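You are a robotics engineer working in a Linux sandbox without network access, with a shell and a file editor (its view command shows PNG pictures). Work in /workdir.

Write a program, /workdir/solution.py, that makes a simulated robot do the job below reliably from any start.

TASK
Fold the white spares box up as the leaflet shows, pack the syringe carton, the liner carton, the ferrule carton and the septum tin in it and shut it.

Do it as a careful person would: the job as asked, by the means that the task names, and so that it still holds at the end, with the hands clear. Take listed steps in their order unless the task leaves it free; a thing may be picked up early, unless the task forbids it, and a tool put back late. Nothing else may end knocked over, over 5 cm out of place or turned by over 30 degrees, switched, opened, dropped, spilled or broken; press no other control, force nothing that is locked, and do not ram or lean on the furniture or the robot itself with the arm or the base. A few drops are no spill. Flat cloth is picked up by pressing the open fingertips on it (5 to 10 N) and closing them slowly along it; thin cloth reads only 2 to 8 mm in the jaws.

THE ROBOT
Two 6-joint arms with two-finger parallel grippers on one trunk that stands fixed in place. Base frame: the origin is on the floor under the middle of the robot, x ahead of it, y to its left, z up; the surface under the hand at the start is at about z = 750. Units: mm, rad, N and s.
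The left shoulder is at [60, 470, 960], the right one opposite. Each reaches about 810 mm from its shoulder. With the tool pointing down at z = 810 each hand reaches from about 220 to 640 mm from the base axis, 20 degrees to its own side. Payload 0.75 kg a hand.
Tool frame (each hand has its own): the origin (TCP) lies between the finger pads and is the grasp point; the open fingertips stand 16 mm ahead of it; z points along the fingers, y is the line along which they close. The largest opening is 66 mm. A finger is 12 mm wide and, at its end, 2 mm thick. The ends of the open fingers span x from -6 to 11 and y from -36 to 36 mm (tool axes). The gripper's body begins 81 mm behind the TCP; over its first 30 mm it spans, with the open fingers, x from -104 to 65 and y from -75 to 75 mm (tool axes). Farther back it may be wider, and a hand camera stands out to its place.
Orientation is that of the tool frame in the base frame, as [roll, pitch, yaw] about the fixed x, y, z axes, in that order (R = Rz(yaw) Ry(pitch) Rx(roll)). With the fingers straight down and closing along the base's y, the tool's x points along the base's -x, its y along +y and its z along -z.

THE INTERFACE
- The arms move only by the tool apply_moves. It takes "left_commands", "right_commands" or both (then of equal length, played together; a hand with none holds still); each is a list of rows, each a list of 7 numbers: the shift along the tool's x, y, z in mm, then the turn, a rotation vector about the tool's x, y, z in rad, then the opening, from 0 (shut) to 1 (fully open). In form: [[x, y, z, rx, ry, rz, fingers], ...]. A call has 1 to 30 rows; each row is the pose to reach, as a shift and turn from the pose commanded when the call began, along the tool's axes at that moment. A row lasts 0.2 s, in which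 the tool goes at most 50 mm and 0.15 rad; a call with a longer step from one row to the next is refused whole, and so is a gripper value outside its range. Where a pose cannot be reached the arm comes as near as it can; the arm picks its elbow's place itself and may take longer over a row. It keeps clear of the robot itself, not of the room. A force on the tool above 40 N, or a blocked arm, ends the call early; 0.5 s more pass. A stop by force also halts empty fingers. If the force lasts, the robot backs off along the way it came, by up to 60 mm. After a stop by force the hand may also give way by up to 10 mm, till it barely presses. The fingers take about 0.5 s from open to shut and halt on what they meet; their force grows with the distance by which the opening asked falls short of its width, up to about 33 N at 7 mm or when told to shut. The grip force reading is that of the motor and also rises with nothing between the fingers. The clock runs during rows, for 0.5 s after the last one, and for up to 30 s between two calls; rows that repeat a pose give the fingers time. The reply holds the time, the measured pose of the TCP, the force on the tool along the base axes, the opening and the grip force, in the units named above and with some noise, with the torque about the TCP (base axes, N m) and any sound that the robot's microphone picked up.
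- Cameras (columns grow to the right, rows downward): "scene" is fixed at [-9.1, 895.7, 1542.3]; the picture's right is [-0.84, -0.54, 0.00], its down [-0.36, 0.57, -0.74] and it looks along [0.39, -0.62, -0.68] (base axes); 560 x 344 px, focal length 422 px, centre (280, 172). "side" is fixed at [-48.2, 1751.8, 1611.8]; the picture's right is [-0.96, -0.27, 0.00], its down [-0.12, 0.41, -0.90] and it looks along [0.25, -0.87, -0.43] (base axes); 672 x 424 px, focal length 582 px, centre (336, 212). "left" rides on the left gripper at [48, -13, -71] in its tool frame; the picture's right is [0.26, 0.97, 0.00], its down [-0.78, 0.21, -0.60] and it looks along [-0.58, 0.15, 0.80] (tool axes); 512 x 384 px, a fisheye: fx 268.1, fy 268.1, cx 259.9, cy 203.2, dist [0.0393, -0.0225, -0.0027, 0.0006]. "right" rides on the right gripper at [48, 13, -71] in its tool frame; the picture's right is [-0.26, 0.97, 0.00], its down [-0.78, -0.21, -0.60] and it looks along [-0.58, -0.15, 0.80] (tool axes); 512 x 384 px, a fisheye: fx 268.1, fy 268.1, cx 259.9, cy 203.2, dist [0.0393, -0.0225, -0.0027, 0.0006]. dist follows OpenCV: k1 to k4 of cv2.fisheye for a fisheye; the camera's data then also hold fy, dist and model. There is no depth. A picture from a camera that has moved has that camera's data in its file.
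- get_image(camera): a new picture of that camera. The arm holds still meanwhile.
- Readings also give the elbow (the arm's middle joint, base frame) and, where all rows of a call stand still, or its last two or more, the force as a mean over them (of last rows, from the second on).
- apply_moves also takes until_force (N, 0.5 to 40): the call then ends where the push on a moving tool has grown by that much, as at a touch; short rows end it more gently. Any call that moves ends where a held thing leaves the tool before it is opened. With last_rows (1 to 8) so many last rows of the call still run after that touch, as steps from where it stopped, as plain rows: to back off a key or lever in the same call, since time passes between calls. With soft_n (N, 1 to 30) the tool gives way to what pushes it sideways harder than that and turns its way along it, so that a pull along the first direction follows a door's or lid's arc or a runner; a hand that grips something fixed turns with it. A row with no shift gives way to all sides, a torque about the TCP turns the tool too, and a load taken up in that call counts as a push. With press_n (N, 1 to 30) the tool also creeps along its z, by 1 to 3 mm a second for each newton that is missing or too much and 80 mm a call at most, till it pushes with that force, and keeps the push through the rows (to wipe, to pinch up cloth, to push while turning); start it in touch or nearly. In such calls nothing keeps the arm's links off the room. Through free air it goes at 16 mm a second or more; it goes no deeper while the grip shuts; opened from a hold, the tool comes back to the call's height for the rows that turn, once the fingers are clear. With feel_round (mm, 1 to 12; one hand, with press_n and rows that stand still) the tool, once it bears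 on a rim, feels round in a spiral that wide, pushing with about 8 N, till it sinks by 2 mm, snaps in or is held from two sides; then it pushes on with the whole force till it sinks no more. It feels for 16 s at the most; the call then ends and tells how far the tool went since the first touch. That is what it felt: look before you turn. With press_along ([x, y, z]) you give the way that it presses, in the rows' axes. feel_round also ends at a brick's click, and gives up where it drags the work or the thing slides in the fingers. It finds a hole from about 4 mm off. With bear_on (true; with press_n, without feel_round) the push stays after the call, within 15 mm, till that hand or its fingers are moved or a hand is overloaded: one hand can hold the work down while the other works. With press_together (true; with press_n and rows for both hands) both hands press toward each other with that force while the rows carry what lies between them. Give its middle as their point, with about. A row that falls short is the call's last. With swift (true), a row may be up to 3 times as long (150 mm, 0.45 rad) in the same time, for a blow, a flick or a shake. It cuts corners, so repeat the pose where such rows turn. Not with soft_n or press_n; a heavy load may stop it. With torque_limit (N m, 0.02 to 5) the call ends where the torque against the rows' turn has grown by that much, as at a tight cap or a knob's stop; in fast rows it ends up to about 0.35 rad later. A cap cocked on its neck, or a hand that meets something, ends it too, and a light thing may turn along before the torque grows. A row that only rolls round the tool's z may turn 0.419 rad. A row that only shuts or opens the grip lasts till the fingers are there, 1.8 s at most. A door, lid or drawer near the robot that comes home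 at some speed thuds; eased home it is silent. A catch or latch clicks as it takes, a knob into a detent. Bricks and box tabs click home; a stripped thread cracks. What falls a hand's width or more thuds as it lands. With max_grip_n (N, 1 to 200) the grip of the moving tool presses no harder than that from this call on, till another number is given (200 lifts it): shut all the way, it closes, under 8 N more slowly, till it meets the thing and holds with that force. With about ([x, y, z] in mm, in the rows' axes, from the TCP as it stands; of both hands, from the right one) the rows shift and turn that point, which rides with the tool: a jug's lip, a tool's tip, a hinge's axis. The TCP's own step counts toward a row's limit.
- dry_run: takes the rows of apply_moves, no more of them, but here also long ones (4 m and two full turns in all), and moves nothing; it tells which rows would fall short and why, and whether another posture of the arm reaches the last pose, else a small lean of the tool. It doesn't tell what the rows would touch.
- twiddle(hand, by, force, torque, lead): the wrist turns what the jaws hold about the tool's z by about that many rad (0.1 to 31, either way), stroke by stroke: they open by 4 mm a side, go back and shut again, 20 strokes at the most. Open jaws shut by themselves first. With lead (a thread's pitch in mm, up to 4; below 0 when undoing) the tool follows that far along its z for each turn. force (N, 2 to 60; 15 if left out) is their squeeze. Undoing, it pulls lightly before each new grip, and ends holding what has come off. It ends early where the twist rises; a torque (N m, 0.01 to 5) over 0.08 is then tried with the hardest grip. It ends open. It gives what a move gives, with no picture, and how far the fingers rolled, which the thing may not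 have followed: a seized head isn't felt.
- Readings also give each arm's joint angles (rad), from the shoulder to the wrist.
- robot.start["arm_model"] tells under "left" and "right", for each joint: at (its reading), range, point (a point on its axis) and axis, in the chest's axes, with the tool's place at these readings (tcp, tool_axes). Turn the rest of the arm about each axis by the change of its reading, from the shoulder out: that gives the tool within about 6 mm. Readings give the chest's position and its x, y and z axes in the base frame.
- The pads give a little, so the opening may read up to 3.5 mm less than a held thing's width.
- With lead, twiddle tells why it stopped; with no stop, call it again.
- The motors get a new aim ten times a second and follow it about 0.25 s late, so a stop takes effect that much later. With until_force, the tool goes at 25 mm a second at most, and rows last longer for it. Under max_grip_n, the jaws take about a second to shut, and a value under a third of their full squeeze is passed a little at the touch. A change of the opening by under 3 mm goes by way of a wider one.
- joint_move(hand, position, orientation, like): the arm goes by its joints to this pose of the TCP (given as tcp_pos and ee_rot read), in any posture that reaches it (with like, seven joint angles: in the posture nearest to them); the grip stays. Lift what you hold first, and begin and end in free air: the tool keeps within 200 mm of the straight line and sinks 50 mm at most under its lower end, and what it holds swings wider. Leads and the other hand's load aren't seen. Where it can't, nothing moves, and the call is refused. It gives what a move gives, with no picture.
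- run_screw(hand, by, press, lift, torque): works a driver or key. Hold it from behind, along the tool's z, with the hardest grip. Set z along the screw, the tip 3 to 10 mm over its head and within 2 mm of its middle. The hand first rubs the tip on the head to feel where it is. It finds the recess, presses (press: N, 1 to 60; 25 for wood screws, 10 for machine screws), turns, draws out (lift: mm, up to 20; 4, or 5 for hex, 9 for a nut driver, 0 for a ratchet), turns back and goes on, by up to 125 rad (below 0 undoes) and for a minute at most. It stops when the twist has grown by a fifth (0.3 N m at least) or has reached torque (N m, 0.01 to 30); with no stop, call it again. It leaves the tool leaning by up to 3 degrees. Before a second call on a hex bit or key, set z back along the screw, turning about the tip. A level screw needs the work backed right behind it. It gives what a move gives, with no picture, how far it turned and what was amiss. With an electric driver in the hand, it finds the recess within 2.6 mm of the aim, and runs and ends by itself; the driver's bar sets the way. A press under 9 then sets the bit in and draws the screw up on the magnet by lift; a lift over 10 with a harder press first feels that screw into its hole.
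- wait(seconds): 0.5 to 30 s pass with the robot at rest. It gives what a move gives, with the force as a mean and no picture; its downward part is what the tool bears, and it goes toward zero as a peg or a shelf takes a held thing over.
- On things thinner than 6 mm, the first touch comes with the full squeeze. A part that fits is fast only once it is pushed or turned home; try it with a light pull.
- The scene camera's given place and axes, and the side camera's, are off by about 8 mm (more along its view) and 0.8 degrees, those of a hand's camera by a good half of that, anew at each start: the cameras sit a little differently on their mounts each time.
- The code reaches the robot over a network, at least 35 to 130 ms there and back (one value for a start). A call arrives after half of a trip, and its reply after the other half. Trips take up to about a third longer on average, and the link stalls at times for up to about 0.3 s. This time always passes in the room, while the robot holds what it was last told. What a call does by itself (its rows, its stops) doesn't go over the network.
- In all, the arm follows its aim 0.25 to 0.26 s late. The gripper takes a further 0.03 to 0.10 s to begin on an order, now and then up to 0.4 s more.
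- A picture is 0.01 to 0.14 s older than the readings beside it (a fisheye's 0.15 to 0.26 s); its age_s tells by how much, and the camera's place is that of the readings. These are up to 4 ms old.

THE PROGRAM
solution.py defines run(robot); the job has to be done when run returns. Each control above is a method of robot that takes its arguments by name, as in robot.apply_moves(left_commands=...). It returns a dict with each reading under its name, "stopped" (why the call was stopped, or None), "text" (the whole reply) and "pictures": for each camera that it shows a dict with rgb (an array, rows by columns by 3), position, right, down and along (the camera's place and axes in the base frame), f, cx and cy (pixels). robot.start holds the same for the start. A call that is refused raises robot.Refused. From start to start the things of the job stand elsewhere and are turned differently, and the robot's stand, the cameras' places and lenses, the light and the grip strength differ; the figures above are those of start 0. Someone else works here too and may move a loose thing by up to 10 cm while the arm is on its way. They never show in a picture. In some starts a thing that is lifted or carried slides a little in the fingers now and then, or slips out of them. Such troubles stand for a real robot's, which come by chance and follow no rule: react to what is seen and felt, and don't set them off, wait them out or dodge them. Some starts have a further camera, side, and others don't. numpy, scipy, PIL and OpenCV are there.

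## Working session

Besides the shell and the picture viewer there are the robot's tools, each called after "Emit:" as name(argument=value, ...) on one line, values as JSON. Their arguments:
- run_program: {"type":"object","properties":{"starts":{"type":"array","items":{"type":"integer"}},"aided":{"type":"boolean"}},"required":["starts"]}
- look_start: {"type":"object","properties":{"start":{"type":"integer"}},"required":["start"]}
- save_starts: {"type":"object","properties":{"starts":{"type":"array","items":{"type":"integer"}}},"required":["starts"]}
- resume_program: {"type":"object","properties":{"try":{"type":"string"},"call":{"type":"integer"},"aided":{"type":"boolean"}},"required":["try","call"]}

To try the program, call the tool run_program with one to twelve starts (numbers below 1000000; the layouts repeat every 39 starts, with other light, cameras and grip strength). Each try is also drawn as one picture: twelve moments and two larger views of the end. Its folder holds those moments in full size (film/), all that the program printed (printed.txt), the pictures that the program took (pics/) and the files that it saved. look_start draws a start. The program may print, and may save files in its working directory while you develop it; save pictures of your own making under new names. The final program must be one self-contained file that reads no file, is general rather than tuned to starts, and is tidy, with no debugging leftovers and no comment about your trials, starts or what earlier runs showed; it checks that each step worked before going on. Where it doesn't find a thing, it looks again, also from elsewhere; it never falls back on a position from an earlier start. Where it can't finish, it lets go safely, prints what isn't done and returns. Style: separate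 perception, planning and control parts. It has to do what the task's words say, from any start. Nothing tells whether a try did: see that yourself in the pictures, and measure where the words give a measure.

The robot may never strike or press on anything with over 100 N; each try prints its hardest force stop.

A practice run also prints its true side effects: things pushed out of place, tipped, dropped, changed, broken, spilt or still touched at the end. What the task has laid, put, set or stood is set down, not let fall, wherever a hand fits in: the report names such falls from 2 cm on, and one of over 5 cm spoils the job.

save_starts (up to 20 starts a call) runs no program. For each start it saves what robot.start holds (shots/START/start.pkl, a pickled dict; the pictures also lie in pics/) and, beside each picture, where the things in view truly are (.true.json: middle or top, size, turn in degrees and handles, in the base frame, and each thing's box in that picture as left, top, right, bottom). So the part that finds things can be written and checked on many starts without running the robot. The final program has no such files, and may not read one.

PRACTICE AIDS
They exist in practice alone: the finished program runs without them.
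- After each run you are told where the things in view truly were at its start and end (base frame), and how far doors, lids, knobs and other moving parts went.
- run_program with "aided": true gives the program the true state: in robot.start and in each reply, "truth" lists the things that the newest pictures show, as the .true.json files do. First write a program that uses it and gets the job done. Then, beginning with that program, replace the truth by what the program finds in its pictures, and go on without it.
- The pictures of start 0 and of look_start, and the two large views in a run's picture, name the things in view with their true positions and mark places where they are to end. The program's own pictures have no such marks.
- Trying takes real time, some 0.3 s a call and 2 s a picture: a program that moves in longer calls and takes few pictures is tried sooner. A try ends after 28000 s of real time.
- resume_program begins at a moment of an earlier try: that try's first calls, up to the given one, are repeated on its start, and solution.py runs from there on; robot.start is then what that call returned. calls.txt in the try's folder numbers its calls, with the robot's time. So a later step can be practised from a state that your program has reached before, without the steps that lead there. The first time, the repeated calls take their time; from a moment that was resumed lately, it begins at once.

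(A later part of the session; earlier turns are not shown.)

View /tmp/x.png

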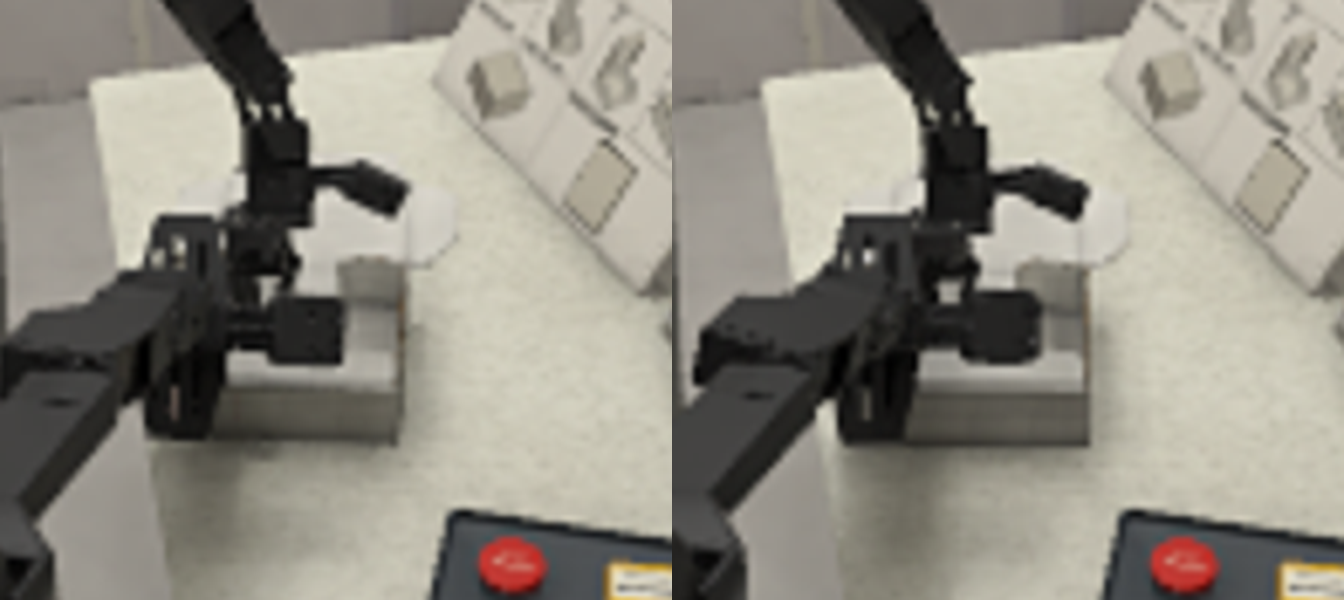

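```bash
cd /workdir; for r in 095_start321 095_start328 095_start348 096_start339 096_start348 095_start341; do echo "== $r"; grep -E "sweep|shut_wall|Trying|roll_over|approach_wall|unpin|SEE.*see<" runs/$r/more.txt | grep -v "go<" | sed -e 's/<roll_over//; s/: the force.*//' | cut -c1-175 | head -48; done
```

```text
== 095_start321
211 438s slip_under L(6,3.1,132.2 w65.5 g0 F-3) R(-53,-179.6,34.6 w66.1 g0 F7) | 385,233,1,y-10 
216 448s slip_under L(-94,-0.6,71.7 w1.8 g33 F-10) | 387,231,20,y-10 sl=74 
217 450s slip_under L(-94,-1.1,72.6 w1.8 g33 F-9) R(-54,-154.1,30.2 w66.1 g0 F6) | 387,231,21,y-10 
218 451s slip_under L(-96,-0.3,40.5 w1.8 g34 F6) R(-54,-153.9,29.3 w66.1 g0 F5) | 387,232,2,y-10 sl=82 f=7 t=3 i=3 
222 459s pin_floor L(-24,13.2,9.7 w19.9 g0 F6) | 387,234,4,y-10 b=2 
223 460s pin_floor L(-25,13.2,6.3 w19.4 g0 F20) | 387,234,0,y-10 f=7 t=3 i=3 b=0 
224 467s sweep L(-25,13.3,6.2 w19.3 g0 F19) R(-53,-24.7,72.6 w27.5 g0 F16) | 387,234,0,y-10 sl=79 sr=79 f=95 t=47 i=30 lf=118 rf=125 
225 468s insist<sweep L(-24,13.4,6.2 w19.0 g0 F21) R(-53,-24.9,71.8 w27.5 g0 F14) | 387,234,0,y-10 sr=78 t=48 i=31 rf=122 
226 469s insist<sweep L(-24,13.6,6.2 w18.9 g0 F20) R(-54,-24.7,70.6 w27.5 g0 F20) | 387,234,0,y-10 sl=80 sr=79 i=32 lf=119 
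227 470s sweep L(-24,13.5,6.2 w19.0 g0 F22) R(-53,-26.1,70.1 w26.1 g0 F14) | 387,234,0,y-10 f=94 i=34 
228 471s sweep L(-24,13.4,6.3 w19.0 g0 F21) R(-54,-29.0,69.3 w26.2 g0 F12) | 387,234,0,y-10 sr=80 i=35 
229 472s unpin_floor L(-24,13.3,82.3 w19.8 g0 F-8) R(-54,-29.3,68.9 w26.3 g0 F13) | 387,234,0,y-10 sl=81 i=36 lf=120 
231 477s shut_wall L(46,-69.9,61.3 w55.9 g0 F4) R(-54,-30.4,67.1 w26.8 g0 F13) | 386,233,0,y-10 sr=82 
232 479s shut_wall L(48,-69.0,58.3 w50.2 g1 F26) R(-53,-31.4,65.7 w26.9 g0 F12) | 388,231,0,y-11 sl=83 sr=83 f=93 t=43 i=48 
233 480s insist<shut_wall L(49,-68.3,57.6 w44.1 g4 F38) R(-52,-31.9,65.1 w26.8 g0 F12) | 389,230,0,y-12 t=42 i=50 
234 481s insist<shut_wall L(49,-68.6,58.4 w44.5 g0 F2) R(-52,-31.6,66.2 w27.9 g0 F2) | 390,230,0,y-12 t=44 i=48 STOP stopped in row 2 (left hand)
Trying again to lock the front wall: stopped in row 2 (left hand)
264 543s pin_floor L(-22,11.0,11.6 w19.7 g0 F5) | 367,238,1,y-11 
265 544s pin_floor L(-24,11.9,6.9 w19.1 g0 F21) | 367,238,0,y-11 
267 548s approach_wall L(-24,12.0,6.8 w19.2 g0 F17) R(-55,-97.9,87.9 w28.1 g0 F4) | 367,238,0,y-11 f=53 t=29 i=28 
268 551s sweep L(-24,12.0,6.8 w19.0 g0 F17) R(-53,-27.2,65.9 w27.4 g0 F12) | 367,238,0,y-11 sr=83 f=92 t=45 i=49 lf=107 rf=106 
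269 552s insist<sweep L(-24,12.1,6.8 w18.9 g0 F17) R(-53,-27.4,65.0 w27.5 g0 F14) | 367,238,0,y-11 i=50 
270 554s insist<sweep L(-24,12.1,6.7 w19.0 g0 F17) R(-53,-27.3,62.7 w26.9 g0 F17) | 367,238,0,y-11 sl=84 sr=84 t=42 i=56 lf=106 rf=105 
271 555s sweep L(-24,12.1,6.8 w18.9 g0 F19) R(-53,-31.0,59.5 w25.8 g0 F10) | 367,238,0,y-11 f=90 t=32 i=74 lf=102 rf=101 
272 556s unpin_floor L(-23,12.0,82.3 w19.7 g0 F-8) R(-54,-31.9,58.2 w26.2 g0 F12) | 366,238,0,y-11 sl=86 sr=85 f=89 t=42 i=66 lf=100 rf=100 
274 560s shut_wall L(48,-66.7,61.5 w55.7 g0 F4) R(-56,-32.6,57.3 w26.3 g0 F13) | 365,237,0,y-11 sl=87 t=52 i=58 
275 562s shut_wall L(46,-65.2,36.2 w50.2 g0 F4) R(-56,-33.5,56.0 w26.7 g0 F12) | 365,237,0,y-11 sl=88 sr=87 f=86 t=64 i=60 lf=90 rf=89 
276 563s insist<shut_wall L(45,-66.9,24.5 w43.2 g1 F6) R(-56,-33.6,55.6 w26.5 g0 F11) | 364,237,2,y-11 sl=87 f=87 t=65 i=74 b=-1 lf=89 
277 565s insist<shut_wall L(48,-66.3,25.5 w43.6 g1 F3) R(-56,-33.8,55.5 w26.5 g0 F11) | 364,237,2,y-10 t=66 i=71 
278 567s shut_wall L(50,-66.6,25.9 w42.3 g2 F3) R(-57,-46.0,78.5 w28.0 g0 F-6) | 360,235,0,y-9 f=88 t=65 b=0 lf=90 rf=91 
279 570s shut_wall L(47,-80.3,19.1 w8.3 g19 F4) R(-57,-46.1,79.6 w28.0 g0 F-5) | 362,239,1,y-11 sl=88 sr=88 f=90 t=69 i=111 rf=90 
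288 585s latch L(47,-83.4,18.0 w11.4 g0 F5) R(-56,-111.3,111.7 w28.2 g0 F-5) | 361,234,1,y-9 i=99 
360 721s unpin_box<lift_by_flap L(-1,307.7,80.6 w22.1 g0 F-7) R(-56,-95.7,112.4 w0.0 g25 F-5) | 391,208,1,y-5 
417 887s unpin_box<fold_wings_and_flap L(-1,213.9,258.8 w65.9 g0 F-0) R(-56,-95.3,110.9 w0.0 g25 F-6) | 389,205,0,y-5 
== 095_start328
Trying again to fold a side up: left hand out of reach, approached as far as the arm can: row 9 (row 9: the arm can't take that pose from this posture; short by 8.0 mm and 0.0
219 455s slip_under L(8,2.9,131.7 w65.9 g0 F-3) R(-58,-179.7,30.1 w65.7 g0 F10) | 380,319,1,y-10 
224 465s slip_under L(-96,0.6,72.1 w1.8 g27 F-10) | 380,320,19,y-10 sl=75 
225 466s slip_under L(-96,0.4,72.5 w1.8 g26 F-10) R(-53,-155.4,28.4 w66.2 g0 F6) | 380,320,19,y-10 
226 468s slip_under L(-95,0.5,41.2 w1.8 g27 F13) | 382,320,0,y-10 sl=83 f=6 t=3 i=2 
230 477s pin_floor L(-24,13.3,10.8 w20.7 g0 F5) R(-54,-154.0,27.5 w66.2 g0 F4) | 382,321,3,y-10 
231 478s pin_floor L(-26,13.0,6.4 w20.1 g0 F26) | 382,321,0,y-10 f=6 t=3 b=0 
232 482s raise_partly L(-25,12.9,6.3 w19.4 g0 F26) R(-54,-99.5,101.8 w28.0 g1 F1) | 382,321,0,y-10 sl=81 f=67 t=8 i=7 lf=85 
234 488s raise_partly L(-25,13.0,6.4 w19.5 g0 F24) R(-59,-152.5,59.0 w49.8 g0 F-4) | 382,321,0,y-10 f=35 t=1 i=1 
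235 488s raise_partly L(-25,13.0,6.4 w19.5 g0 F25) R(-58,-190.1,88.8 w49.8 g0 F-6) | 382,321,0,y-10 
236 490s unpin_floor L(-24,11.5,83.5 w20.2 g0 F-9) R(-58,-191.6,88.6 w49.8 g0 F-6) | 379,321,0,y-10 f=34 
257 543s pin_floor L(-25,11.6,11.6 w20.4 g0 F5) | 359,232,1,y-11 
258 545s pin_floor L(-26,12.1,7.4 w19.7 g0 F24) | 359,232,0,y-10 
260 548s approach_wall L(-26,11.9,7.4 w19.7 g0 F24) R(-56,-148.9,68.4 w49.9 g0 F6) | 360,232,0,y-11 
261 553s sweep L(-26,12.0,7.2 w20.0 g0 F24) R(-55,-23.3,73.9 w27.1 g0 F15) | 360,231,0,y-11 sr=81 f=94 t=53 i=29 lf=116 rf=123 
262 554s insist<sweep L(-26,12.0,7.2 w19.6 g0 F25) R(-55,-23.8,72.9 w27.0 g0 F14) | 360,231,0,y-11 sl=82 i=30 rf=120 
263 555s insist<sweep L(-26,12.0,7.2 w20.1 g0 F25) R(-55,-22.8,72.2 w26.4 g0 F17) | 360,231,0,y-11 f=93 i=32 rf=121 
264 557s sweep L(-25,11.9,7.3 w19.7 g0 F25) R(-55,-26.3,68.2 w25.0 g0 F11) | 360,231,0,y-11 sl=83 sr=83 f=92 t=51 i=40 lf=115 rf=120 
265 558s unpin_floor L(-26,11.6,80.5 w20.7 g0 F-7) R(-55,-26.6,67.6 w25.5 g0 F11) | 360,231,0,y-10 sl=84 sr=84 t=52 i=41 lf=116 rf=121 
267 562s shut_wall L(47,-68.7,62.3 w55.6 g0 F5) R(-56,-28.1,66.3 w25.6 g0 F12) | 359,230,0,y-11 sr=86 t=52 i=44 
268 564s shut_wall L(47,-67.3,54.8 w50.7 g2 F30) R(-55,-29.0,64.6 w26.6 g0 F11) | 360,229,0,y-11 sl=86 t=44 i=54 lf=114 rf=120 
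269 565s insist<shut_wall L(48,-67.5,54.9 w46.0 g4 F4) R(-54,-28.3,65.5 w27.4 g0 F-2) | 361,225,0,y-13 sr=87 f=91 t=48 i=52 lf=115 rf=119 STOP stopped in row 4 (left hand)
Trying again to lock the front wall: stopped in row 4 (left hand)
283 592s pin_floor L(-26,10.9,10.5 w20.6 g0 F4) R(-59,-216.4,114.0 w65.8 g0 F-4) | 365,237,1,y-15 
284 593s pin_floor L(-25,11.2,7.7 w19.6 g0 F27) | 365,237,0,y-15 
286 598s approach_wall L(-25,11.0,7.6 w19.3 g0 F24) R(-56,-103.7,101.2 w27.9 g0 F3) | 366,236,0,y-15 
287 602s sweep L(-24,10.8,7.6 w19.7 g0 F25) R(-54,-23.8,61.4 w26.6 g0 F12) | 366,236,0,y-15 sr=89 f=91 t=53 i=51 lf=96 rf=114 
288 602s insist<sweep L(-24,10.8,7.6 w19.5 g0 F26) R(-54,-24.3,58.8 w27.0 g0 F12) | 366,236,0,y-15 sr=90 t=52 i=55 lf=95 rf=113 
289 604s insist<sweep L(-24,10.7,7.6 w19.4 g0 F25) R(-54,-25.1,58.8 w25.2 g0 F13) | 366,236,0,y-15 f=90 t=55 i=52 rf=110 
290 604s insist<sweep L(-24,10.7,7.5 w19.4 g0 F26) R(-54,-25.2,58.8 w25.1 g0 F13) | 366,236,0,y-15 sl=85 t=56 i=51 lf=94 
291 606s sweep L(-24,10.7,7.5 w19.1 g0 F26) R(-54,-29.5,58.5 w24.8 g0 F12) | 366,236,0,y-15 f=85 t=61 i=50 lf=89 rf=104 
292 607s unpin_floor L(-24,10.6,80.7 w20.4 g0 F-8) R(-54,-29.8,58.7 w25.3 g0 F12) | 366,236,1,y-15 t=62 rf=103 
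294 611s shut_wall L(48,-68.4,59.8 w56.3 g0 F4) R(-56,-30.6,58.3 w25.4 g0 F13) | 364,235,1,y-15 t=65 i=47 
295 613s shut_wall L(46,-65.6,37.0 w49.8 g0 F5) R(-56,-31.0,57.4 w25.6 g0 F12) | 364,234,1,y-15 sl=87 f=86 t=68 i=56 b=-1 rf=94 
296 615s insist<shut_wall L(44,-68.4,25.2 w41.4 g1 F6) R(-56,-31.3,56.3 w25.7 g0 F11) | 363,234,2,y-14 sl=88 sr=88 f=87 t=78 i=62 b=-2 rf=89 
297 616s insist<shut_wall L(47,-67.9,24.5 w42.1 g3 F2) R(-56,-31.5,56.1 w25.6 g0 F12) | 362,233,2,y-14 sl=89 sr=89 t=80 i=59 b=-1 
298 617s insist<shut_wall L(51,-63.7,27.4 w45.5 g0 F3) R(-56,-32.0,55.2 w26.1 g0 F11) | 360,234,1,y-12 f=88 t=85 i=48 b=0 
299 619s insist<shut_wall L(46,-65.2,25.5 w44.0 g0 F2) R(-57,-32.2,54.9 w25.6 g0 F14) | 359,234,1,y-11 t=86 i=51 
300 621s shut_wall L(44,-67.4,23.3 w46.7 g1 F0) R(-57,-44.8,81.1 w28.2 g0 F-6) | 356,229,0,y-11 f=87 t=83 i=52 
301 624s shut_wall L(49,-77.4,19.7 w18.3 g22 F10) R(-56,-44.8,81.9 w28.2 g0 F-7) | 361,232,0,y-12 f=89 i=83 lf=90 rf=90 
308 637s latch R(-55,-110.0,114.2 w27.8 g0 F-7) | 360,231,1,y-11 
379 772s unpin_box<lift_by_flap L(-1,309.5,81.7 w21.9 g0 F-7) R(-53,-96.8,113.8 w0.0 g21 F-6) | 387,220,1,y-4 
434 933s unpin_box<fold_wings_and_flap L(2,214.1,261.4 w65.6 g0 F1) R(-55,-97.9,113.1 w0.0 g22 F-7) | 385,220,0,y-4 l=13 
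== 095_start348
Trying again to fold a side up: stopped in row 2 (left hand)
256 475s slip_under L(7,1.1,131.1 w65.4 g0 F-3) R(-56,-180.7,28.0 w65.9 g0 F7) | 389,333,1,y-11 
261 483s slip_under L(-96,0.2,70.8 w2.0 g21 F-12) R(-57,-179.1,28.5 w65.9 g0 F5) | 390,335,17,y-10 sl=76 
262 484s slip_under L(-95,-0.1,71.6 w2.0 g21 F-10) R(-55,-154.5,27.6 w65.9 g0 F6) | 390,335,17,y-10 
263 486s slip_under L(-94,-0.1,42.8 w2.0 g21 F17) R(-55,-154.8,26.6 w65.9 g0 F5) | 392,333,0,y-10 sl=84 f=6 t=3 i=2 
267 494s pin_floor L(-24,13.2,9.9 w19.7 g0 F4) R(-56,-154.0,26.4 w65.9 g0 F3) | 392,335,3,y-11 
268 495s pin_floor L(-25,12.9,5.7 w19.1 g0 F21) | 392,335,0,y-11 f=6 t=3 b=0 
269 497s raise_partly L(-25,12.9,5.6 w18.9 g0 F21) R(-56,-123.1,90.7 w29.4 g1 F2) | 392,334,0,y-10 f=51 t=8 i=7 
271 502s raise_partly L(-25,12.9,5.5 w18.5 g0 F22) R(-59,-152.8,57.9 w50.1 g0 F-8) | 392,334,0,y-10 f=26 t=1 i=1 
272 504s raise_partly L(-25,12.9,5.5 w18.5 g0 F22) R(-57,-190.1,90.6 w50.1 g0 F-7) | 392,334,0,y-10 
273 505s unpin_floor L(-26,13.6,81.0 w19.5 g0 F-8) R(-56,-190.4,90.5 w50.1 g0 F-8) | 389,335,1,y-11 sl=83 f=25 
294 558s pin_floor L(-26,11.2,9.2 w20.6 g0 F5) | 387,263,1,y-11 
295 559s pin_floor L(-25,11.7,7.3 w19.6 g0 F23) | 387,262,0,y-11 
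297 563s approach_wall L(-25,11.8,7.2 w19.3 g0 F24) R(-54,-153.6,53.8 w57.3 g0 F5) | 387,262,0,y-11 
298 565s raise_partly L(-25,11.8,7.2 w18.7 g0 F23) R(-54,-99.6,103.3 w29.3 g1 F2) | 388,262,0,y-11 sl=82 sr=82 f=70 t=5 i=4 lf=86 rf=86 
300 570s raise_partly L(-25,11.8,7.2 w18.8 g0 F23) R(-56,-140.2,82.9 w38.6 g0 F-7) | 388,262,0,y-11 f=43 t=2 i=2 
301 571s raise_partly L(-25,11.8,7.3 w18.8 g0 F23) R(-55,-175.8,117.3 w38.6 g0 F-6) | 388,262,0,y-11 f=37 t=1 i=1 
302 572s unpin_floor L(-26,12.7,81.0 w20.3 g0 F-9) R(-55,-177.2,116.7 w38.6 g0 F-6) | 384,264,0,y-11 f=36 
308 584s pin_floor L(-25,12.7,9.2 w19.6 g0 F5) | 384,264,0,y-11 
309 585s pin_floor L(-25,12.8,7.2 w18.6 g0 F23) | 384,264,0,y-11 
311 588s approach_wall L(-25,12.8,7.1 w18.2 g0 F22) R(-54,-148.9,70.3 w50.2 g0 F5) | 384,264,0,y-11 
312 590s raise_partly L(-24,12.8,7.1 w18.4 g0 F23) R(-54,-98.8,105.1 w27.7 g0 F2) | 384,264,0,y-11 sr=81 f=73 t=4 i=3 
314 595s raise_partly L(-24,12.9,7.1 w18.3 g0 F23) R(-54,-140.2,85.9 w38.6 g0 F-8) | 384,264,0,y-11 f=44 t=2 i=2 
315 596s raise_partly L(-24,12.8,7.1 w18.3 g0 F22) R(-52,-175.3,119.4 w38.7 g0 F-6) | 384,264,0,y-11 f=40 t=1 i=1 
316 597s unpin_floor L(-25,13.1,83.0 w19.7 g0 F-7) R(-52,-176.6,119.9 w38.7 g0 F-7) | 380,265,0,y-11 f=39 
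336 640s pin_floor L(-26,10.8,10.0 w20.1 g0 F5) | 389,239,1,y-11 
337 642s pin_floor L(-26,10.9,5.8 w18.7 g0 F16) | 389,239,0,y-11 
339 645s approach_wall L(-26,11.0,5.7 w18.5 g0 F17) R(-55,-145.9,74.5 w47.6 g0 F5) | 389,239,0,y-11 
340 650s sweep L(-26,11.3,5.6 w18.9 g0 F16) R(-54,-23.3,74.6 w26.8 g0 F16) | 389,239,0,y-11 sl=80 sr=80 f=95 t=51 i=28 lf=120 rf=126 
341 651s insist<sweep L(-25,11.4,5.6 w18.8 g0 F18) R(-54,-23.5,73.6 w26.7 g0 F15) | 389,239,0,y-11 f=94 t=52 i=29 rf=123 
342 652s insist<sweep L(-25,11.4,5.6 w18.8 g0 F17) R(-53,-22.9,72.7 w25.8 g0 F16) | 389,239,0,y-11 sl=81 i=31 lf=121 rf=124 
343 653s sweep L(-25,11.4,5.6 w18.2 g0 F17) R(-54,-26.5,71.3 w24.6 g0 F13) | 389,239,0,y-11 sr=81 i=32 lf=120 
344 654s unpin_floor L(-23,10.8,83.4 w19.3 g0 F-7) R(-54,-27.0,70.8 w24.6 g0 F14) | 389,239,0,y-11 sl=82 i=34 
346 659s shut_wall L(48,-67.2,60.8 w55.5 g0 F4) R(-55,-28.4,68.8 w25.1 g0 F13) | 388,238,0,y-11 i=40 
347 661s shut_wall L(49,-65.0,57.9 w51.3 g2 F28) R(-55,-28.9,67.9 w25.5 g0 F13) | 388,238,0,y-11 t=45 i=48 lf=120 
348 662s insist<shut_wall L(50,-63.9,57.6 w42.0 g1 F6) R(-53,-28.7,68.4 w27.0 g0 F1) | 390,236,0,y-12 sl=84 sr=84 STOP stopped in row 4 (left hand)
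Trying again to lock the front wall: stopped in row 4 (left hand)
378 736s pin_floor L(-25,11.5,10.2 w20.0 g0 F5) | 387,234,1,y-11 
379 737s pin_floor L(-25,11.4,6.6 w19.0 g0 F21) R(-54,-218.6,111.5 w65.6 g0 F3) | 387,233,0,y-11 f=52 
381 742s approach_wall L(-25,11.6,6.5 w18.9 g0 F21) R(-55,-76.7,92.2 w27.6 g0 F5) | 387,233,0,y-11 f=63 t=36 i=30 
382 744s sweep L(-25,11.6,6.5 w18.4 g0 F20) R(-54,-27.6,64.7 w26.2 g0 F13) | 387,233,0,y-11 sl=84 sr=87 f=91 t=53 i=45 lf=97 rf=114 
383 745s insist<sweep L(-25,11.6,6.5 w18.8 g0 F20) R(-54,-28.0,63.8 w26.2 g0 F13) | 387,233,0,y-11 i=47 
384 746s insist<sweep L(-25,11.6,6.4 w18.8 g0 F20) R(-54,-27.6,62.4 w26.1 g0 F14) | 387,233,0,y-11 sr=88 i=48 
385 747s insist<sweep L(-25,11.6,6.4 w18.8 g0 F21) R(-54,-28.5,59.1 w25.4 g0 F13) | 387,233,0,y-11 sr=89 i=54 lf=96 rf=111 
386 749s sweep L(-25,11.6,6.4 w18.5 g0 F20) R(-54,-32.6,58.2 w24.7 g0 F12) | 387,233,0,y-11 sl=85 sr=90 f=87 t=62 i=50 lf=90 rf=103 
387 750s unpin_floor L(-24,12.2,81.6 w19.9 g0 F-7) R(-54,-32.6,58.2 w24.7 g0 F13) | 387,233,0,y-11 f=86 t=63 i=48 
389 754s shut_wall L(49,-66.4,60.6 w55.9 g0 F6) R(-56,-33.0,57.4 w24.8 g0 F13) | 386,233,1,y-11 sr=91 t=70 i=42 
390 756s shut_wall L(46,-65.5,39.4 w50.1 g0 F6) R(-56,-33.1,57.1 w24.7 g0 F11) | 385,233,1,y-11 sl=87 t=71 i=50 b=-1 rf=97 
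== 096_start339
Trying again to fold a side up: no hold on side_l
209 427s slip_under R(-55,-180.8,28.7 w65.8 g0 F8) | 384,280,1,y-10 
214 437s slip_under L(-95,0.0,71.1 w1.8 g28 F-10) | 385,281,19,y-9 sl=74 
215 438s slip_under L(-95,-0.2,72.0 w1.8 g28 F-8) R(-55,-154.1,28.6 w65.8 g0 F7) | 385,281,19,y-9 
216 440s slip_under L(-96,-0.8,41.1 w1.8 g28 F5) R(-55,-153.9,28.2 w65.8 g0 F6) | 386,279,2,y-10 sl=82 f=4 t=2 i=2 
220 449s pin_floor L(-24,13.2,8.8 w20.0 g0 F5) | 386,280,2,y-10 
221 450s pin_floor L(-24,13.6,6.2 w19.2 g0 F21) | 385,280,0,y-10 f=5 b=0 
222 454s raise_partly L(-23,13.5,6.1 w19.4 g0 F20) R(-55,-99.4,103.9 w28.4 g1 F2) | 385,280,0,y-10 f=64 t=8 i=6 lf=84 rf=82 
224 459s raise_partly L(-23,13.4,6.1 w19.3 g0 F20) R(-58,-154.8,56.6 w50.2 g0 F3) | 385,280,0,y-10 f=34 t=1 i=1 
225 460s raise_partly L(-23,13.4,6.1 w19.3 g0 F20) R(-59,-189.1,90.7 w50.2 g0 F-7) | 385,280,0,y-10 
226 461s unpin_floor L(-25,12.6,82.3 w20.0 g0 F-9) R(-58,-190.7,90.1 w50.2 g0 F-8) | 383,281,0,y-10 f=33 
246 505s pin_floor L(-25,11.6,10.3 w20.1 g0 F4) R(-56,-218.2,112.0 w65.9 g0 F4) | 363,236,1,y-10 
247 506s pin_floor L(-25,11.4,6.7 w19.7 g0 F20) | 364,235,0,y-10 
249 509s approach_wall L(-24,11.4,6.7 w19.0 g0 F20) R(-55,-149.7,67.1 w51.2 g0 F6) | 364,235,0,y-10 
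250 515s sweep L(-24,11.6,6.5 w19.6 g0 F19) R(-54,-24.0,78.4 w27.0 g0 F19) | 364,235,0,y-10 sl=73 sr=72 f=101 t=50 i=17 lf=134 rf=138 
251 516s insist<sweep L(-24,11.6,6.5 w19.3 g0 F20) R(-54,-24.2,77.6 w26.7 g0 F16) | 364,235,0,y-10 f=100 t=51 lf=135 rf=137 
252 517s insist<sweep L(-24,11.7,6.5 w19.6 g0 F21) R(-54,-23.7,77.0 w26.8 g0 F21) | 364,235,0,y-10 f=101 lf=137 rf=138 
253 518s sweep L(-24,11.6,6.5 w19.0 g0 F22) R(-54,-25.1,76.1 w25.2 g0 F16) | 364,235,0,y-10 f=100 t=52 i=18 
254 520s sweep L(-24,11.6,6.5 w19.3 g0 F21) R(-54,-28.1,75.1 w25.1 g0 F14) | 364,235,0,y-10 sl=74 sr=73 t=53 lf=138 rf=139 
255 521s sweep L(-24,11.5,6.6 w19.3 g0 F20) R(-55,-31.4,74.3 w25.0 g0 F14) | 364,234,0,y-10 sr=74 f=99 t=55 lf=139 rf=140 
256 522s sweep L(-24,11.4,6.6 w19.3 g0 F19) R(-55,-34.2,73.8 w25.3 g0 F14) | 364,234,0,y-10 
257 523s sweep L(-24,11.3,6.6 w19.3 g0 F20) R(-55,-37.1,73.4 w25.3 g0 F14) | 364,234,0,y-10 sl=75 f=97 t=58 lf=138 rf=138 
258 524s unpin_floor L(-24,11.3,81.9 w19.9 g0 F-7) R(-56,-38.0,72.4 w25.0 g0 F14) | 364,232,0,y-10 sl=77 sr=76 f=98 t=59 i=17 lf=141 rf=142 
260 528s shut_wall L(49,-69.9,64.8 w56.0 g0 F4) R(-56,-38.7,71.9 w25.1 g0 F14) | 363,232,0,y-10 t=61 
261 531s shut_wall L(50,-66.6,60.7 w50.6 g3 F33) R(-56,-39.2,71.1 w25.7 g0 F13) | 363,232,0,y-10 sl=79 sr=79 i=19 lf=144 rf=146 
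262 532s insist<shut_wall L(50,-64.6,60.5 w43.4 g1 F6) R(-56,-39.2,71.8 w27.1 g0 F4) | 364,231,0,y-11 i=18 lf=145 STOP stopped in row 3 (left hand)
Trying again to lock the front wall: stopped in row 3 (left hand)
292 603s pin_floor L(-24,11.7,12.0 w19.6 g0 F4) | 363,234,0,y-10 
293 604s pin_floor L(-25,11.2,6.9 w19.2 g0 F18) | 364,232,0,y-10 
295 609s approach_wall L(-25,11.3,6.8 w18.8 g0 F18) R(-55,-106.0,101.2 w27.8 g0 F4) | 364,232,0,y-10 
296 612s sweep L(-25,11.4,6.7 w18.8 g0 F17) R(-53,-24.2,71.9 w26.5 g0 F17) | 364,232,0,y-10 sl=82 sr=82 f=92 t=42 i=49 lf=104 rf=108 
297 613s insist<sweep L(-25,11.4,6.6 w18.9 g0 F18) R(-53,-24.3,71.1 w26.4 g0 F16) | 364,232,0,y-10 t=43 
298 614s insist<sweep L(-25,11.5,6.6 w18.9 g0 F18) R(-53,-23.7,69.4 w25.6 g0 F20) | 364,232,0,y-10 sr=83 i=51 
299 616s sweep L(-25,11.4,6.7 w18.7 g0 F19) R(-54,-26.3,65.7 w24.5 g0 F13) | 364,232,0,y-10 sl=83 sr=84 t=35 i=65 lf=102 rf=106 
300 617s sweep L(-25,11.2,6.7 w18.7 g0 F18) R(-53,-29.6,64.0 w24.4 g0 F12) | 364,232,0,y-10 f=89 t=34 i=72 lf=98 rf=102 
301 618s sweep L(-25,11.2,6.7 w18.7 g0 F17) R(-54,-33.5,59.7 w24.4 g0 F13) | 364,232,0,y-10 sl=86 sr=87 f=83 t=63 i=52 lf=89 rf=91 
302 619s unpin_floor L(-24,12.3,79.8 w19.8 g0 F-8) R(-54,-33.9,59.8 w25.2 g0 F12) | 364,232,1,y-10 sl=87 b=-1 
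304 623s shut_wall L(49,-66.3,61.7 w55.3 g0 F5) R(-55,-34.9,59.3 w24.7 g0 F15) | 363,231,2,y-11 t=67 i=49 
305 626s shut_wall L(47,-65.3,36.1 w56.6 g26 F6) R(-55,-35.0,59.6 w25.8 g0 F16) | 362,231,1,y-10 sl=88 t=64 i=52 b=0 rf=89 
306 628s insist<shut_wall L(45,-69.6,23.9 w43.8 g1 F-0) R(-56,-35.2,59.4 w26.3 g0 F2) | 359,231,6,y-9 sl=89 sr=89 f=86 t=63 i=80 b=-2 STOP stopped in row 4 (left hand): the he
307 629s insist<shut_wall L(45,-70.0,24.4 w43.3 g1 F-1) R(-56,-35.6,58.8 w26.0 g0 F8) | 357,229,1,y-8 t=65 i=75 b=-1 
308 631s insist<shut_wall L(46,-70.0,26.4 w43.5 g2 F0) R(-56,-35.7,58.8 w25.7 g0 F7) | 357,229,1,y-8 i=73 
309 632s insist<shut_wall L(48,-68.6,27.8 w43.5 g3 F-1) R(-56,-35.9,58.8 w25.7 g0 F7) | 357,230,1,y-7 i=72 
310 633s shut_wall L(52,-63.2,28.2 w43.2 g1 F-0) R(-54,-37.5,88.2 w27.2 g0 F5) | 355,231,0,y-3 sl=87 sr=87 f=87 t=64 b=0 STOP stopped in row 6 (left hand): the held thing left
311 634s shut_wall L(52,-63.2,28.1 w43.2 g2 F-1) R(-55,-41.3,91.8 w27.2 g0 F-6) | 355,231,0,y-3 
312 639s shut_wall L(49,-83.9,27.2 w8.4 g18 F2) R(-54,-41.6,93.5 w27.2 g0 F-6) | 360,230,1,y-10 sl=88 sr=88 f=90 t=70 i=110 lf=90 rf=90 
324 660s latch L(49,-85.0,24.8 w12.0 g0 F1) R(-54,-106.8,125.0 w27.5 g0 F-6) | 355,227,1,y-7 
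== 096_start348
Trying again to fold a side up: stopped in row 2 (left hand)
254 478s slip_under L(9,0.6,130.2 w65.9 g0 F-3) R(-55,-181.3,27.1 w65.9 g0 F8) | 386,337,1,y-11 
259 486s slip_under L(-95,0.7,71.8 w1.9 g21 F-10) R(-55,-180.1,27.3 w65.9 g0 F5) | 386,337,18,y-11 sl=76 
260 488s slip_under R(-53,-153.9,28.6 w65.9 g0 F6) | 387,337,18,y-11 
261 489s slip_under L(-94,-0.1,41.6 w1.9 g21 F11) R(-53,-153.8,28.4 w65.9 g0 F4) | 389,336,0,y-10 sl=84 f=7 t=3 i=3 
265 497s pin_floor L(-25,11.9,9.6 w19.8 g0 F5) | 389,338,4,y-11 
266 498s pin_floor L(-25,12.3,5.6 w18.9 g0 F19) R(-54,-153.7,27.5 w65.9 g0 F4) | 389,338,0,y-11 f=6 t=3 i=3 b=0 
267 501s raise_partly L(-25,12.4,5.6 w18.6 g0 F20) R(-54,-123.8,91.6 w29.2 g1 F2) | 389,338,0,y-11 sl=82 f=51 t=9 i=7 lf=81 
269 506s raise_partly L(-25,12.5,5.5 w18.5 g0 F20) R(-58,-152.6,56.2 w50.3 g0 F-8) | 389,338,0,y-11 f=26 t=1 i=1 
270 507s raise_partly L(-25,12.4,5.6 w18.5 g0 F21) R(-56,-188.8,89.0 w50.3 g0 F-6) | 389,338,0,y-11 
271 508s unpin_floor L(-25,13.6,82.5 w20.0 g0 F-8) R(-56,-189.6,88.7 w50.3 g0 F-6) | 386,339,0,y-11 f=25 
292 560s pin_floor L(-24,11.2,11.3 w19.9 g0 F5) R(-53,-217.8,110.9 w65.8 g0 F4) | 386,264,1,y-11 
293 561s pin_floor L(-24,12.1,6.4 w19.3 g0 F22) | 387,263,0,y-11 
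295 565s approach_wall L(-24,12.0,6.3 w18.7 g0 F22) R(-55,-153.4,56.2 w57.1 g0 F6) | 387,262,0,y-11 
296 567s raise_partly L(-24,12.0,6.3 w18.6 g0 F22) R(-53,-99.6,103.8 w28.5 g1 F2) | 387,262,0,y-11 sl=80 sr=82 f=71 t=5 i=4 lf=85 rf=86 
298 572s raise_partly L(-23,12.2,6.4 w18.6 g0 F22) R(-56,-141.1,82.5 w38.4 g0 F-8) | 387,262,0,y-11 f=43 t=2 i=2 
299 573s raise_partly L(-23,12.2,6.4 w18.6 g0 F22) R(-54,-176.8,117.1 w38.6 g0 F-7) | 387,262,0,y-11 f=37 t=1 i=1 
300 574s unpin_floor L(-26,12.3,83.1 w20.0 g0 F-7) R(-54,-178.0,116.6 w38.6 g0 F-7) | 385,263,0,y-11 
306 585s pin_floor L(-25,12.1,9.8 w19.6 g0 F5) | 385,263,0,y-11 
307 587s pin_floor L(-26,12.1,6.4 w18.0 g0 F20) R(-52,-218.2,112.5 w65.5 g0 F-6) | 385,263,0,y-11 
309 590s approach_wall L(-26,12.1,6.4 w18.0 g0 F21) R(-55,-146.8,71.4 w48.5 g0 F5) | 385,263,0,y-11 
310 592s raise_partly L(-26,12.1,6.4 w18.0 g0 F21) R(-55,-99.0,103.2 w27.6 g0 F2) | 386,262,0,y-11 f=73 t=4 i=3 lf=86 
312 598s raise_partly L(-26,12.0,6.4 w18.1 g0 F23) R(-56,-125.4,99.2 w29.3 g0 F-5) | 386,262,0,y-11 f=58 t=3 
313 598s raise_partly L(-25,11.9,6.7 w18.1 g0 F22) R(-54,-159.4,134.9 w28.9 g0 F-6) | 386,262,0,y-11 f=40 t=1 i=1 
314 600s unpin_floor L(-24,11.6,85.5 w19.8 g0 F-8) R(-54,-160.6,134.5 w28.9 g0 F-7) | 383,264,0,y-11 f=39 
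320 611s pin_floor L(-26,11.5,10.9 w19.9 g0 F5) R(-52,-218.0,114.7 w66.0 g0 F-4) | 383,264,0,y-11 
321 612s pin_floor L(-25,12.0,6.9 w18.9 g0 F24) | 383,264,0,y-11 
323 615s approach_wall L(-25,11.9,6.8 w18.7 g0 F24) R(-55,-145.8,75.0 w48.1 g0 F4) | 384,263,0,y-11 
324 617s raise_partly L(-25,11.9,6.7 w18.6 g0 F25) R(-53,-98.7,103.6 w27.8 g1 F1) | 384,263,0,y-11 f=73 t=4 i=3 
326 622s raise_partly L(-25,11.8,6.6 w18.6 g0 F24) R(-55,-126.3,95.4 w29.0 g0 F-8) | 384,263,0,y-11 f=56 t=3 i=2 
327 623s raise_partly L(-25,11.7,6.6 w18.6 g0 F25) R(-54,-160.8,130.8 w28.7 g0 F-6) | 384,263,0,y-11 f=40 t=1 i=1 
328 624s unpin_floor L(-25,10.3,83.0 w19.7 g0 F-8) R(-53,-162.0,130.1 w28.7 g0 F-7) | 381,264,0,y-11 
334 636s pin_floor L(-26,11.4,9.0 w20.4 g0 F5) R(-53,-219.2,112.6 w65.8 g0 F-4) | 381,264,0,y-11 
335 638s pin_floor L(-25,11.6,7.0 w19.4 g0 F23) | 382,264,0,y-11 
337 641s approach_wall L(-25,11.6,6.9 w19.3 g0 F24) R(-55,-144.7,76.4 w46.7 g0 F4) | 382,264,0,y-11 
338 643s raise_partly L(-25,11.6,6.8 w19.2 g0 F24) R(-54,-99.1,104.9 w28.4 g1 F2) | 382,264,0,y-11 f=73 t=4 i=3 
340 648s raise_partly L(-25,11.6,6.8 w19.2 g0 F23) R(-54,-125.6,96.9 w29.5 g0 F-6) | 382,264,0,y-11 f=57 t=3 i=2 
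341 649s raise_partly L(-25,11.6,6.8 w19.0 g0 F23) R(-54,-161.1,132.5 w29.1 g0 F-5) | 382,264,0,y-11 f=40 t=1 i=1 
342 650s unpin_floor L(-25,11.2,81.5 w20.7 g0 F-7) R(-53,-161.9,132.0 w29.1 g0 F-6) | 379,265,0,y-11 
348 662s pin_floor L(-23,12.3,9.9 w19.8 g0 F5) | 379,265,0,y-11 
349 663s pin_floor L(-23,12.1,6.9 w18.7 g0 F25) R(-52,-219.0,113.3 w66.0 g0 F-6) | 380,264,0,y-11 
351 666s approach_wall L(-23,12.0,6.8 w18.7 g0 F24) R(-55,-144.4,74.6 w46.8 g0 F4) | 380,264,0,y-11 
352 669s raise_partly L(-23,11.9,6.9 w18.7 g0 F22) R(-54,-99.4,104.5 w28.8 g0 F2) | 380,264,0,y-11 f=73 t=3 i=3 
354 674s raise_partly L(-23,11.7,6.8 w18.7 g0 F24) R(-55,-124.6,96.9 w28.7 g0 F-7) | 380,264,0,y-11 f=58 i=2 
355 675s raise_partly L(-23,11.7,6.8 w18.5 g0 F22) R(-56,-159.7,132.0 w28.4 g0 F-4) | 380,264,0,y-11 f=40 t=1 i=1 
356 676s unpin_floor L(-24,11.2,83.7 w19.4 g0 F-8) R(-56,-161.3,131.3 w28.4 g0 F-5) | 377,265,0,y-12 
393 745s pin_floor L(-26,11.5,10.3 w20.1 g0 F6) R(-55,-217.5,113.9 w66.0 g0 F4) | 388,242,0,y-10 
394 746s pin_floor L(-25,11.4,5.9 w19.2 g0 F20) | 389,241,0,y-10 
== 095_start341
Trying again to fold a side up: stopped in row 2 (left hand)
Trying again to fold a side up: no hold on side_r
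Trying again to fold a side up: no hold on side_r
Trying again to turn an ear in: the left arm has no room for the move
266 524s slip_under R(-55,-180.3,30.0 w66.3 g0 F7) | 387,233,1,y-10 
271 535s slip_under L(-96,-1.7,72.2 w2.0 g21 F-9) R(-54,-177.4,30.2 w66.3 g0 F4) | 388,230,20,y-11 sl=74 
272 536s slip_under L(-95,-2.0,72.6 w2.0 g21 F-9) R(-55,-153.9,29.1 w66.3 g0 F7) | 388,230,20,y-10 
273 538s slip_under L(-96,-0.9,40.8 w2.0 g21 F6) R(-55,-153.6,28.2 w66.3 g0 F5) | 389,232,1,y-10 sl=81 f=6 t=3 i=2 
277 547s pin_floor L(-26,11.9,9.4 w19.8 g0 F6) | 389,233,3,y-10 
278 548s pin_floor L(-25,12.0,6.2 w19.3 g0 F21) R(-55,-152.5,28.2 w66.3 g0 F3) | 389,233,0,y-10 f=6 t=3 b=0 
279 555s sweep L(-25,11.8,6.1 w19.3 g0 F20) R(-54,-25.9,68.1 w26.5 g0 F15) | 389,233,0,y-10 sl=83 f=92 t=49 i=42 lf=109 rf=106 
280 556s insist<sweep L(-25,11.8,6.0 w19.0 g0 F20) R(-54,-26.1,67.6 w26.5 g0 F13) | 389,233,0,y-10 t=50 
281 557s insist<sweep L(-25,11.9,6.1 w19.1 g0 F20) R(-54,-26.1,66.8 w26.5 g0 F17) | 390,233,0,y-10 sl=84 i=43 
282 558s insist<sweep L(-24,12.0,6.1 w19.1 g0 F20) R(-54,-25.8,65.7 w26.4 g0 F17) | 390,233,0,y-10 sr=84 i=45 lf=108 
283 560s sweep L(-24,11.9,6.1 w18.8 g0 F20) R(-54,-28.7,62.7 w24.3 g0 F12) | 390,233,0,y-10 sl=85 f=91 t=43 i=58 lf=106 rf=103 
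284 561s sweep L(-24,11.9,6.1 w19.0 g0 F20) R(-54,-33.9,57.7 w25.1 g0 F12) | 390,233,0,y-10 sl=87 sr=86 f=85 t=61 i=53 lf=93 rf=92 
285 562s unpin_floor L(-23,12.4,81.6 w19.8 g0 F-7) R(-54,-33.9,57.7 w25.1 g0 F13) | 390,233,0,y-10 sr=87 t=62 i=52 lf=92 
287 566s shut_wall L(49,-65.4,61.3 w55.7 g0 F4) R(-56,-34.8,56.6 w25.2 g0 F13) | 388,233,1,y-10 t=73 i=43 
288 568s shut_wall L(46,-66.5,39.1 w49.3 g0 F8) R(-56,-34.9,56.5 w25.3 g0 F11) | 388,232,2,y-10 f=84 t=70 i=55 b=-1 
289 570s insist<shut_wall L(46,-66.9,25.9 w44.0 g1 F7) R(-56,-35.1,56.1 w25.6 g0 F11) | 388,230,2,y-11 sl=89 sr=89 f=86 t=73 i=64 b=-2 
290 571s shut_wall L(46,-69.4,25.0 w46.8 g1 F4) R(-57,-48.0,72.7 w28.3 g0 F-6) | 386,224,0,y-10 i=62 b=0 
291 574s shut_wall L(48,-79.9,20.3 w16.3 g15 F5) | 388,226,0,y-10 sl=88 sr=88 f=89 t=78 i=90 lf=90 rf=90 
342 668s latch R(-56,-110.5,124.6 w28.0 g0 F-5) | 387,223,1,y-9 
405 792s unpin_box<lift_by_flap L(1,306.4,79.4 w21.7 g0 F-6) R(-52,-92.4,120.4 w0.1 g15 F-6) | 380,197,1,y-9 
471 980s unpin_box<fold_wings_and_flap L(-3,216.4,262.7 w65.8 g0 F-6) R(-54,-95.3,120.3 w0.1 g15 F-5) | 407,219,0,y-4 
```

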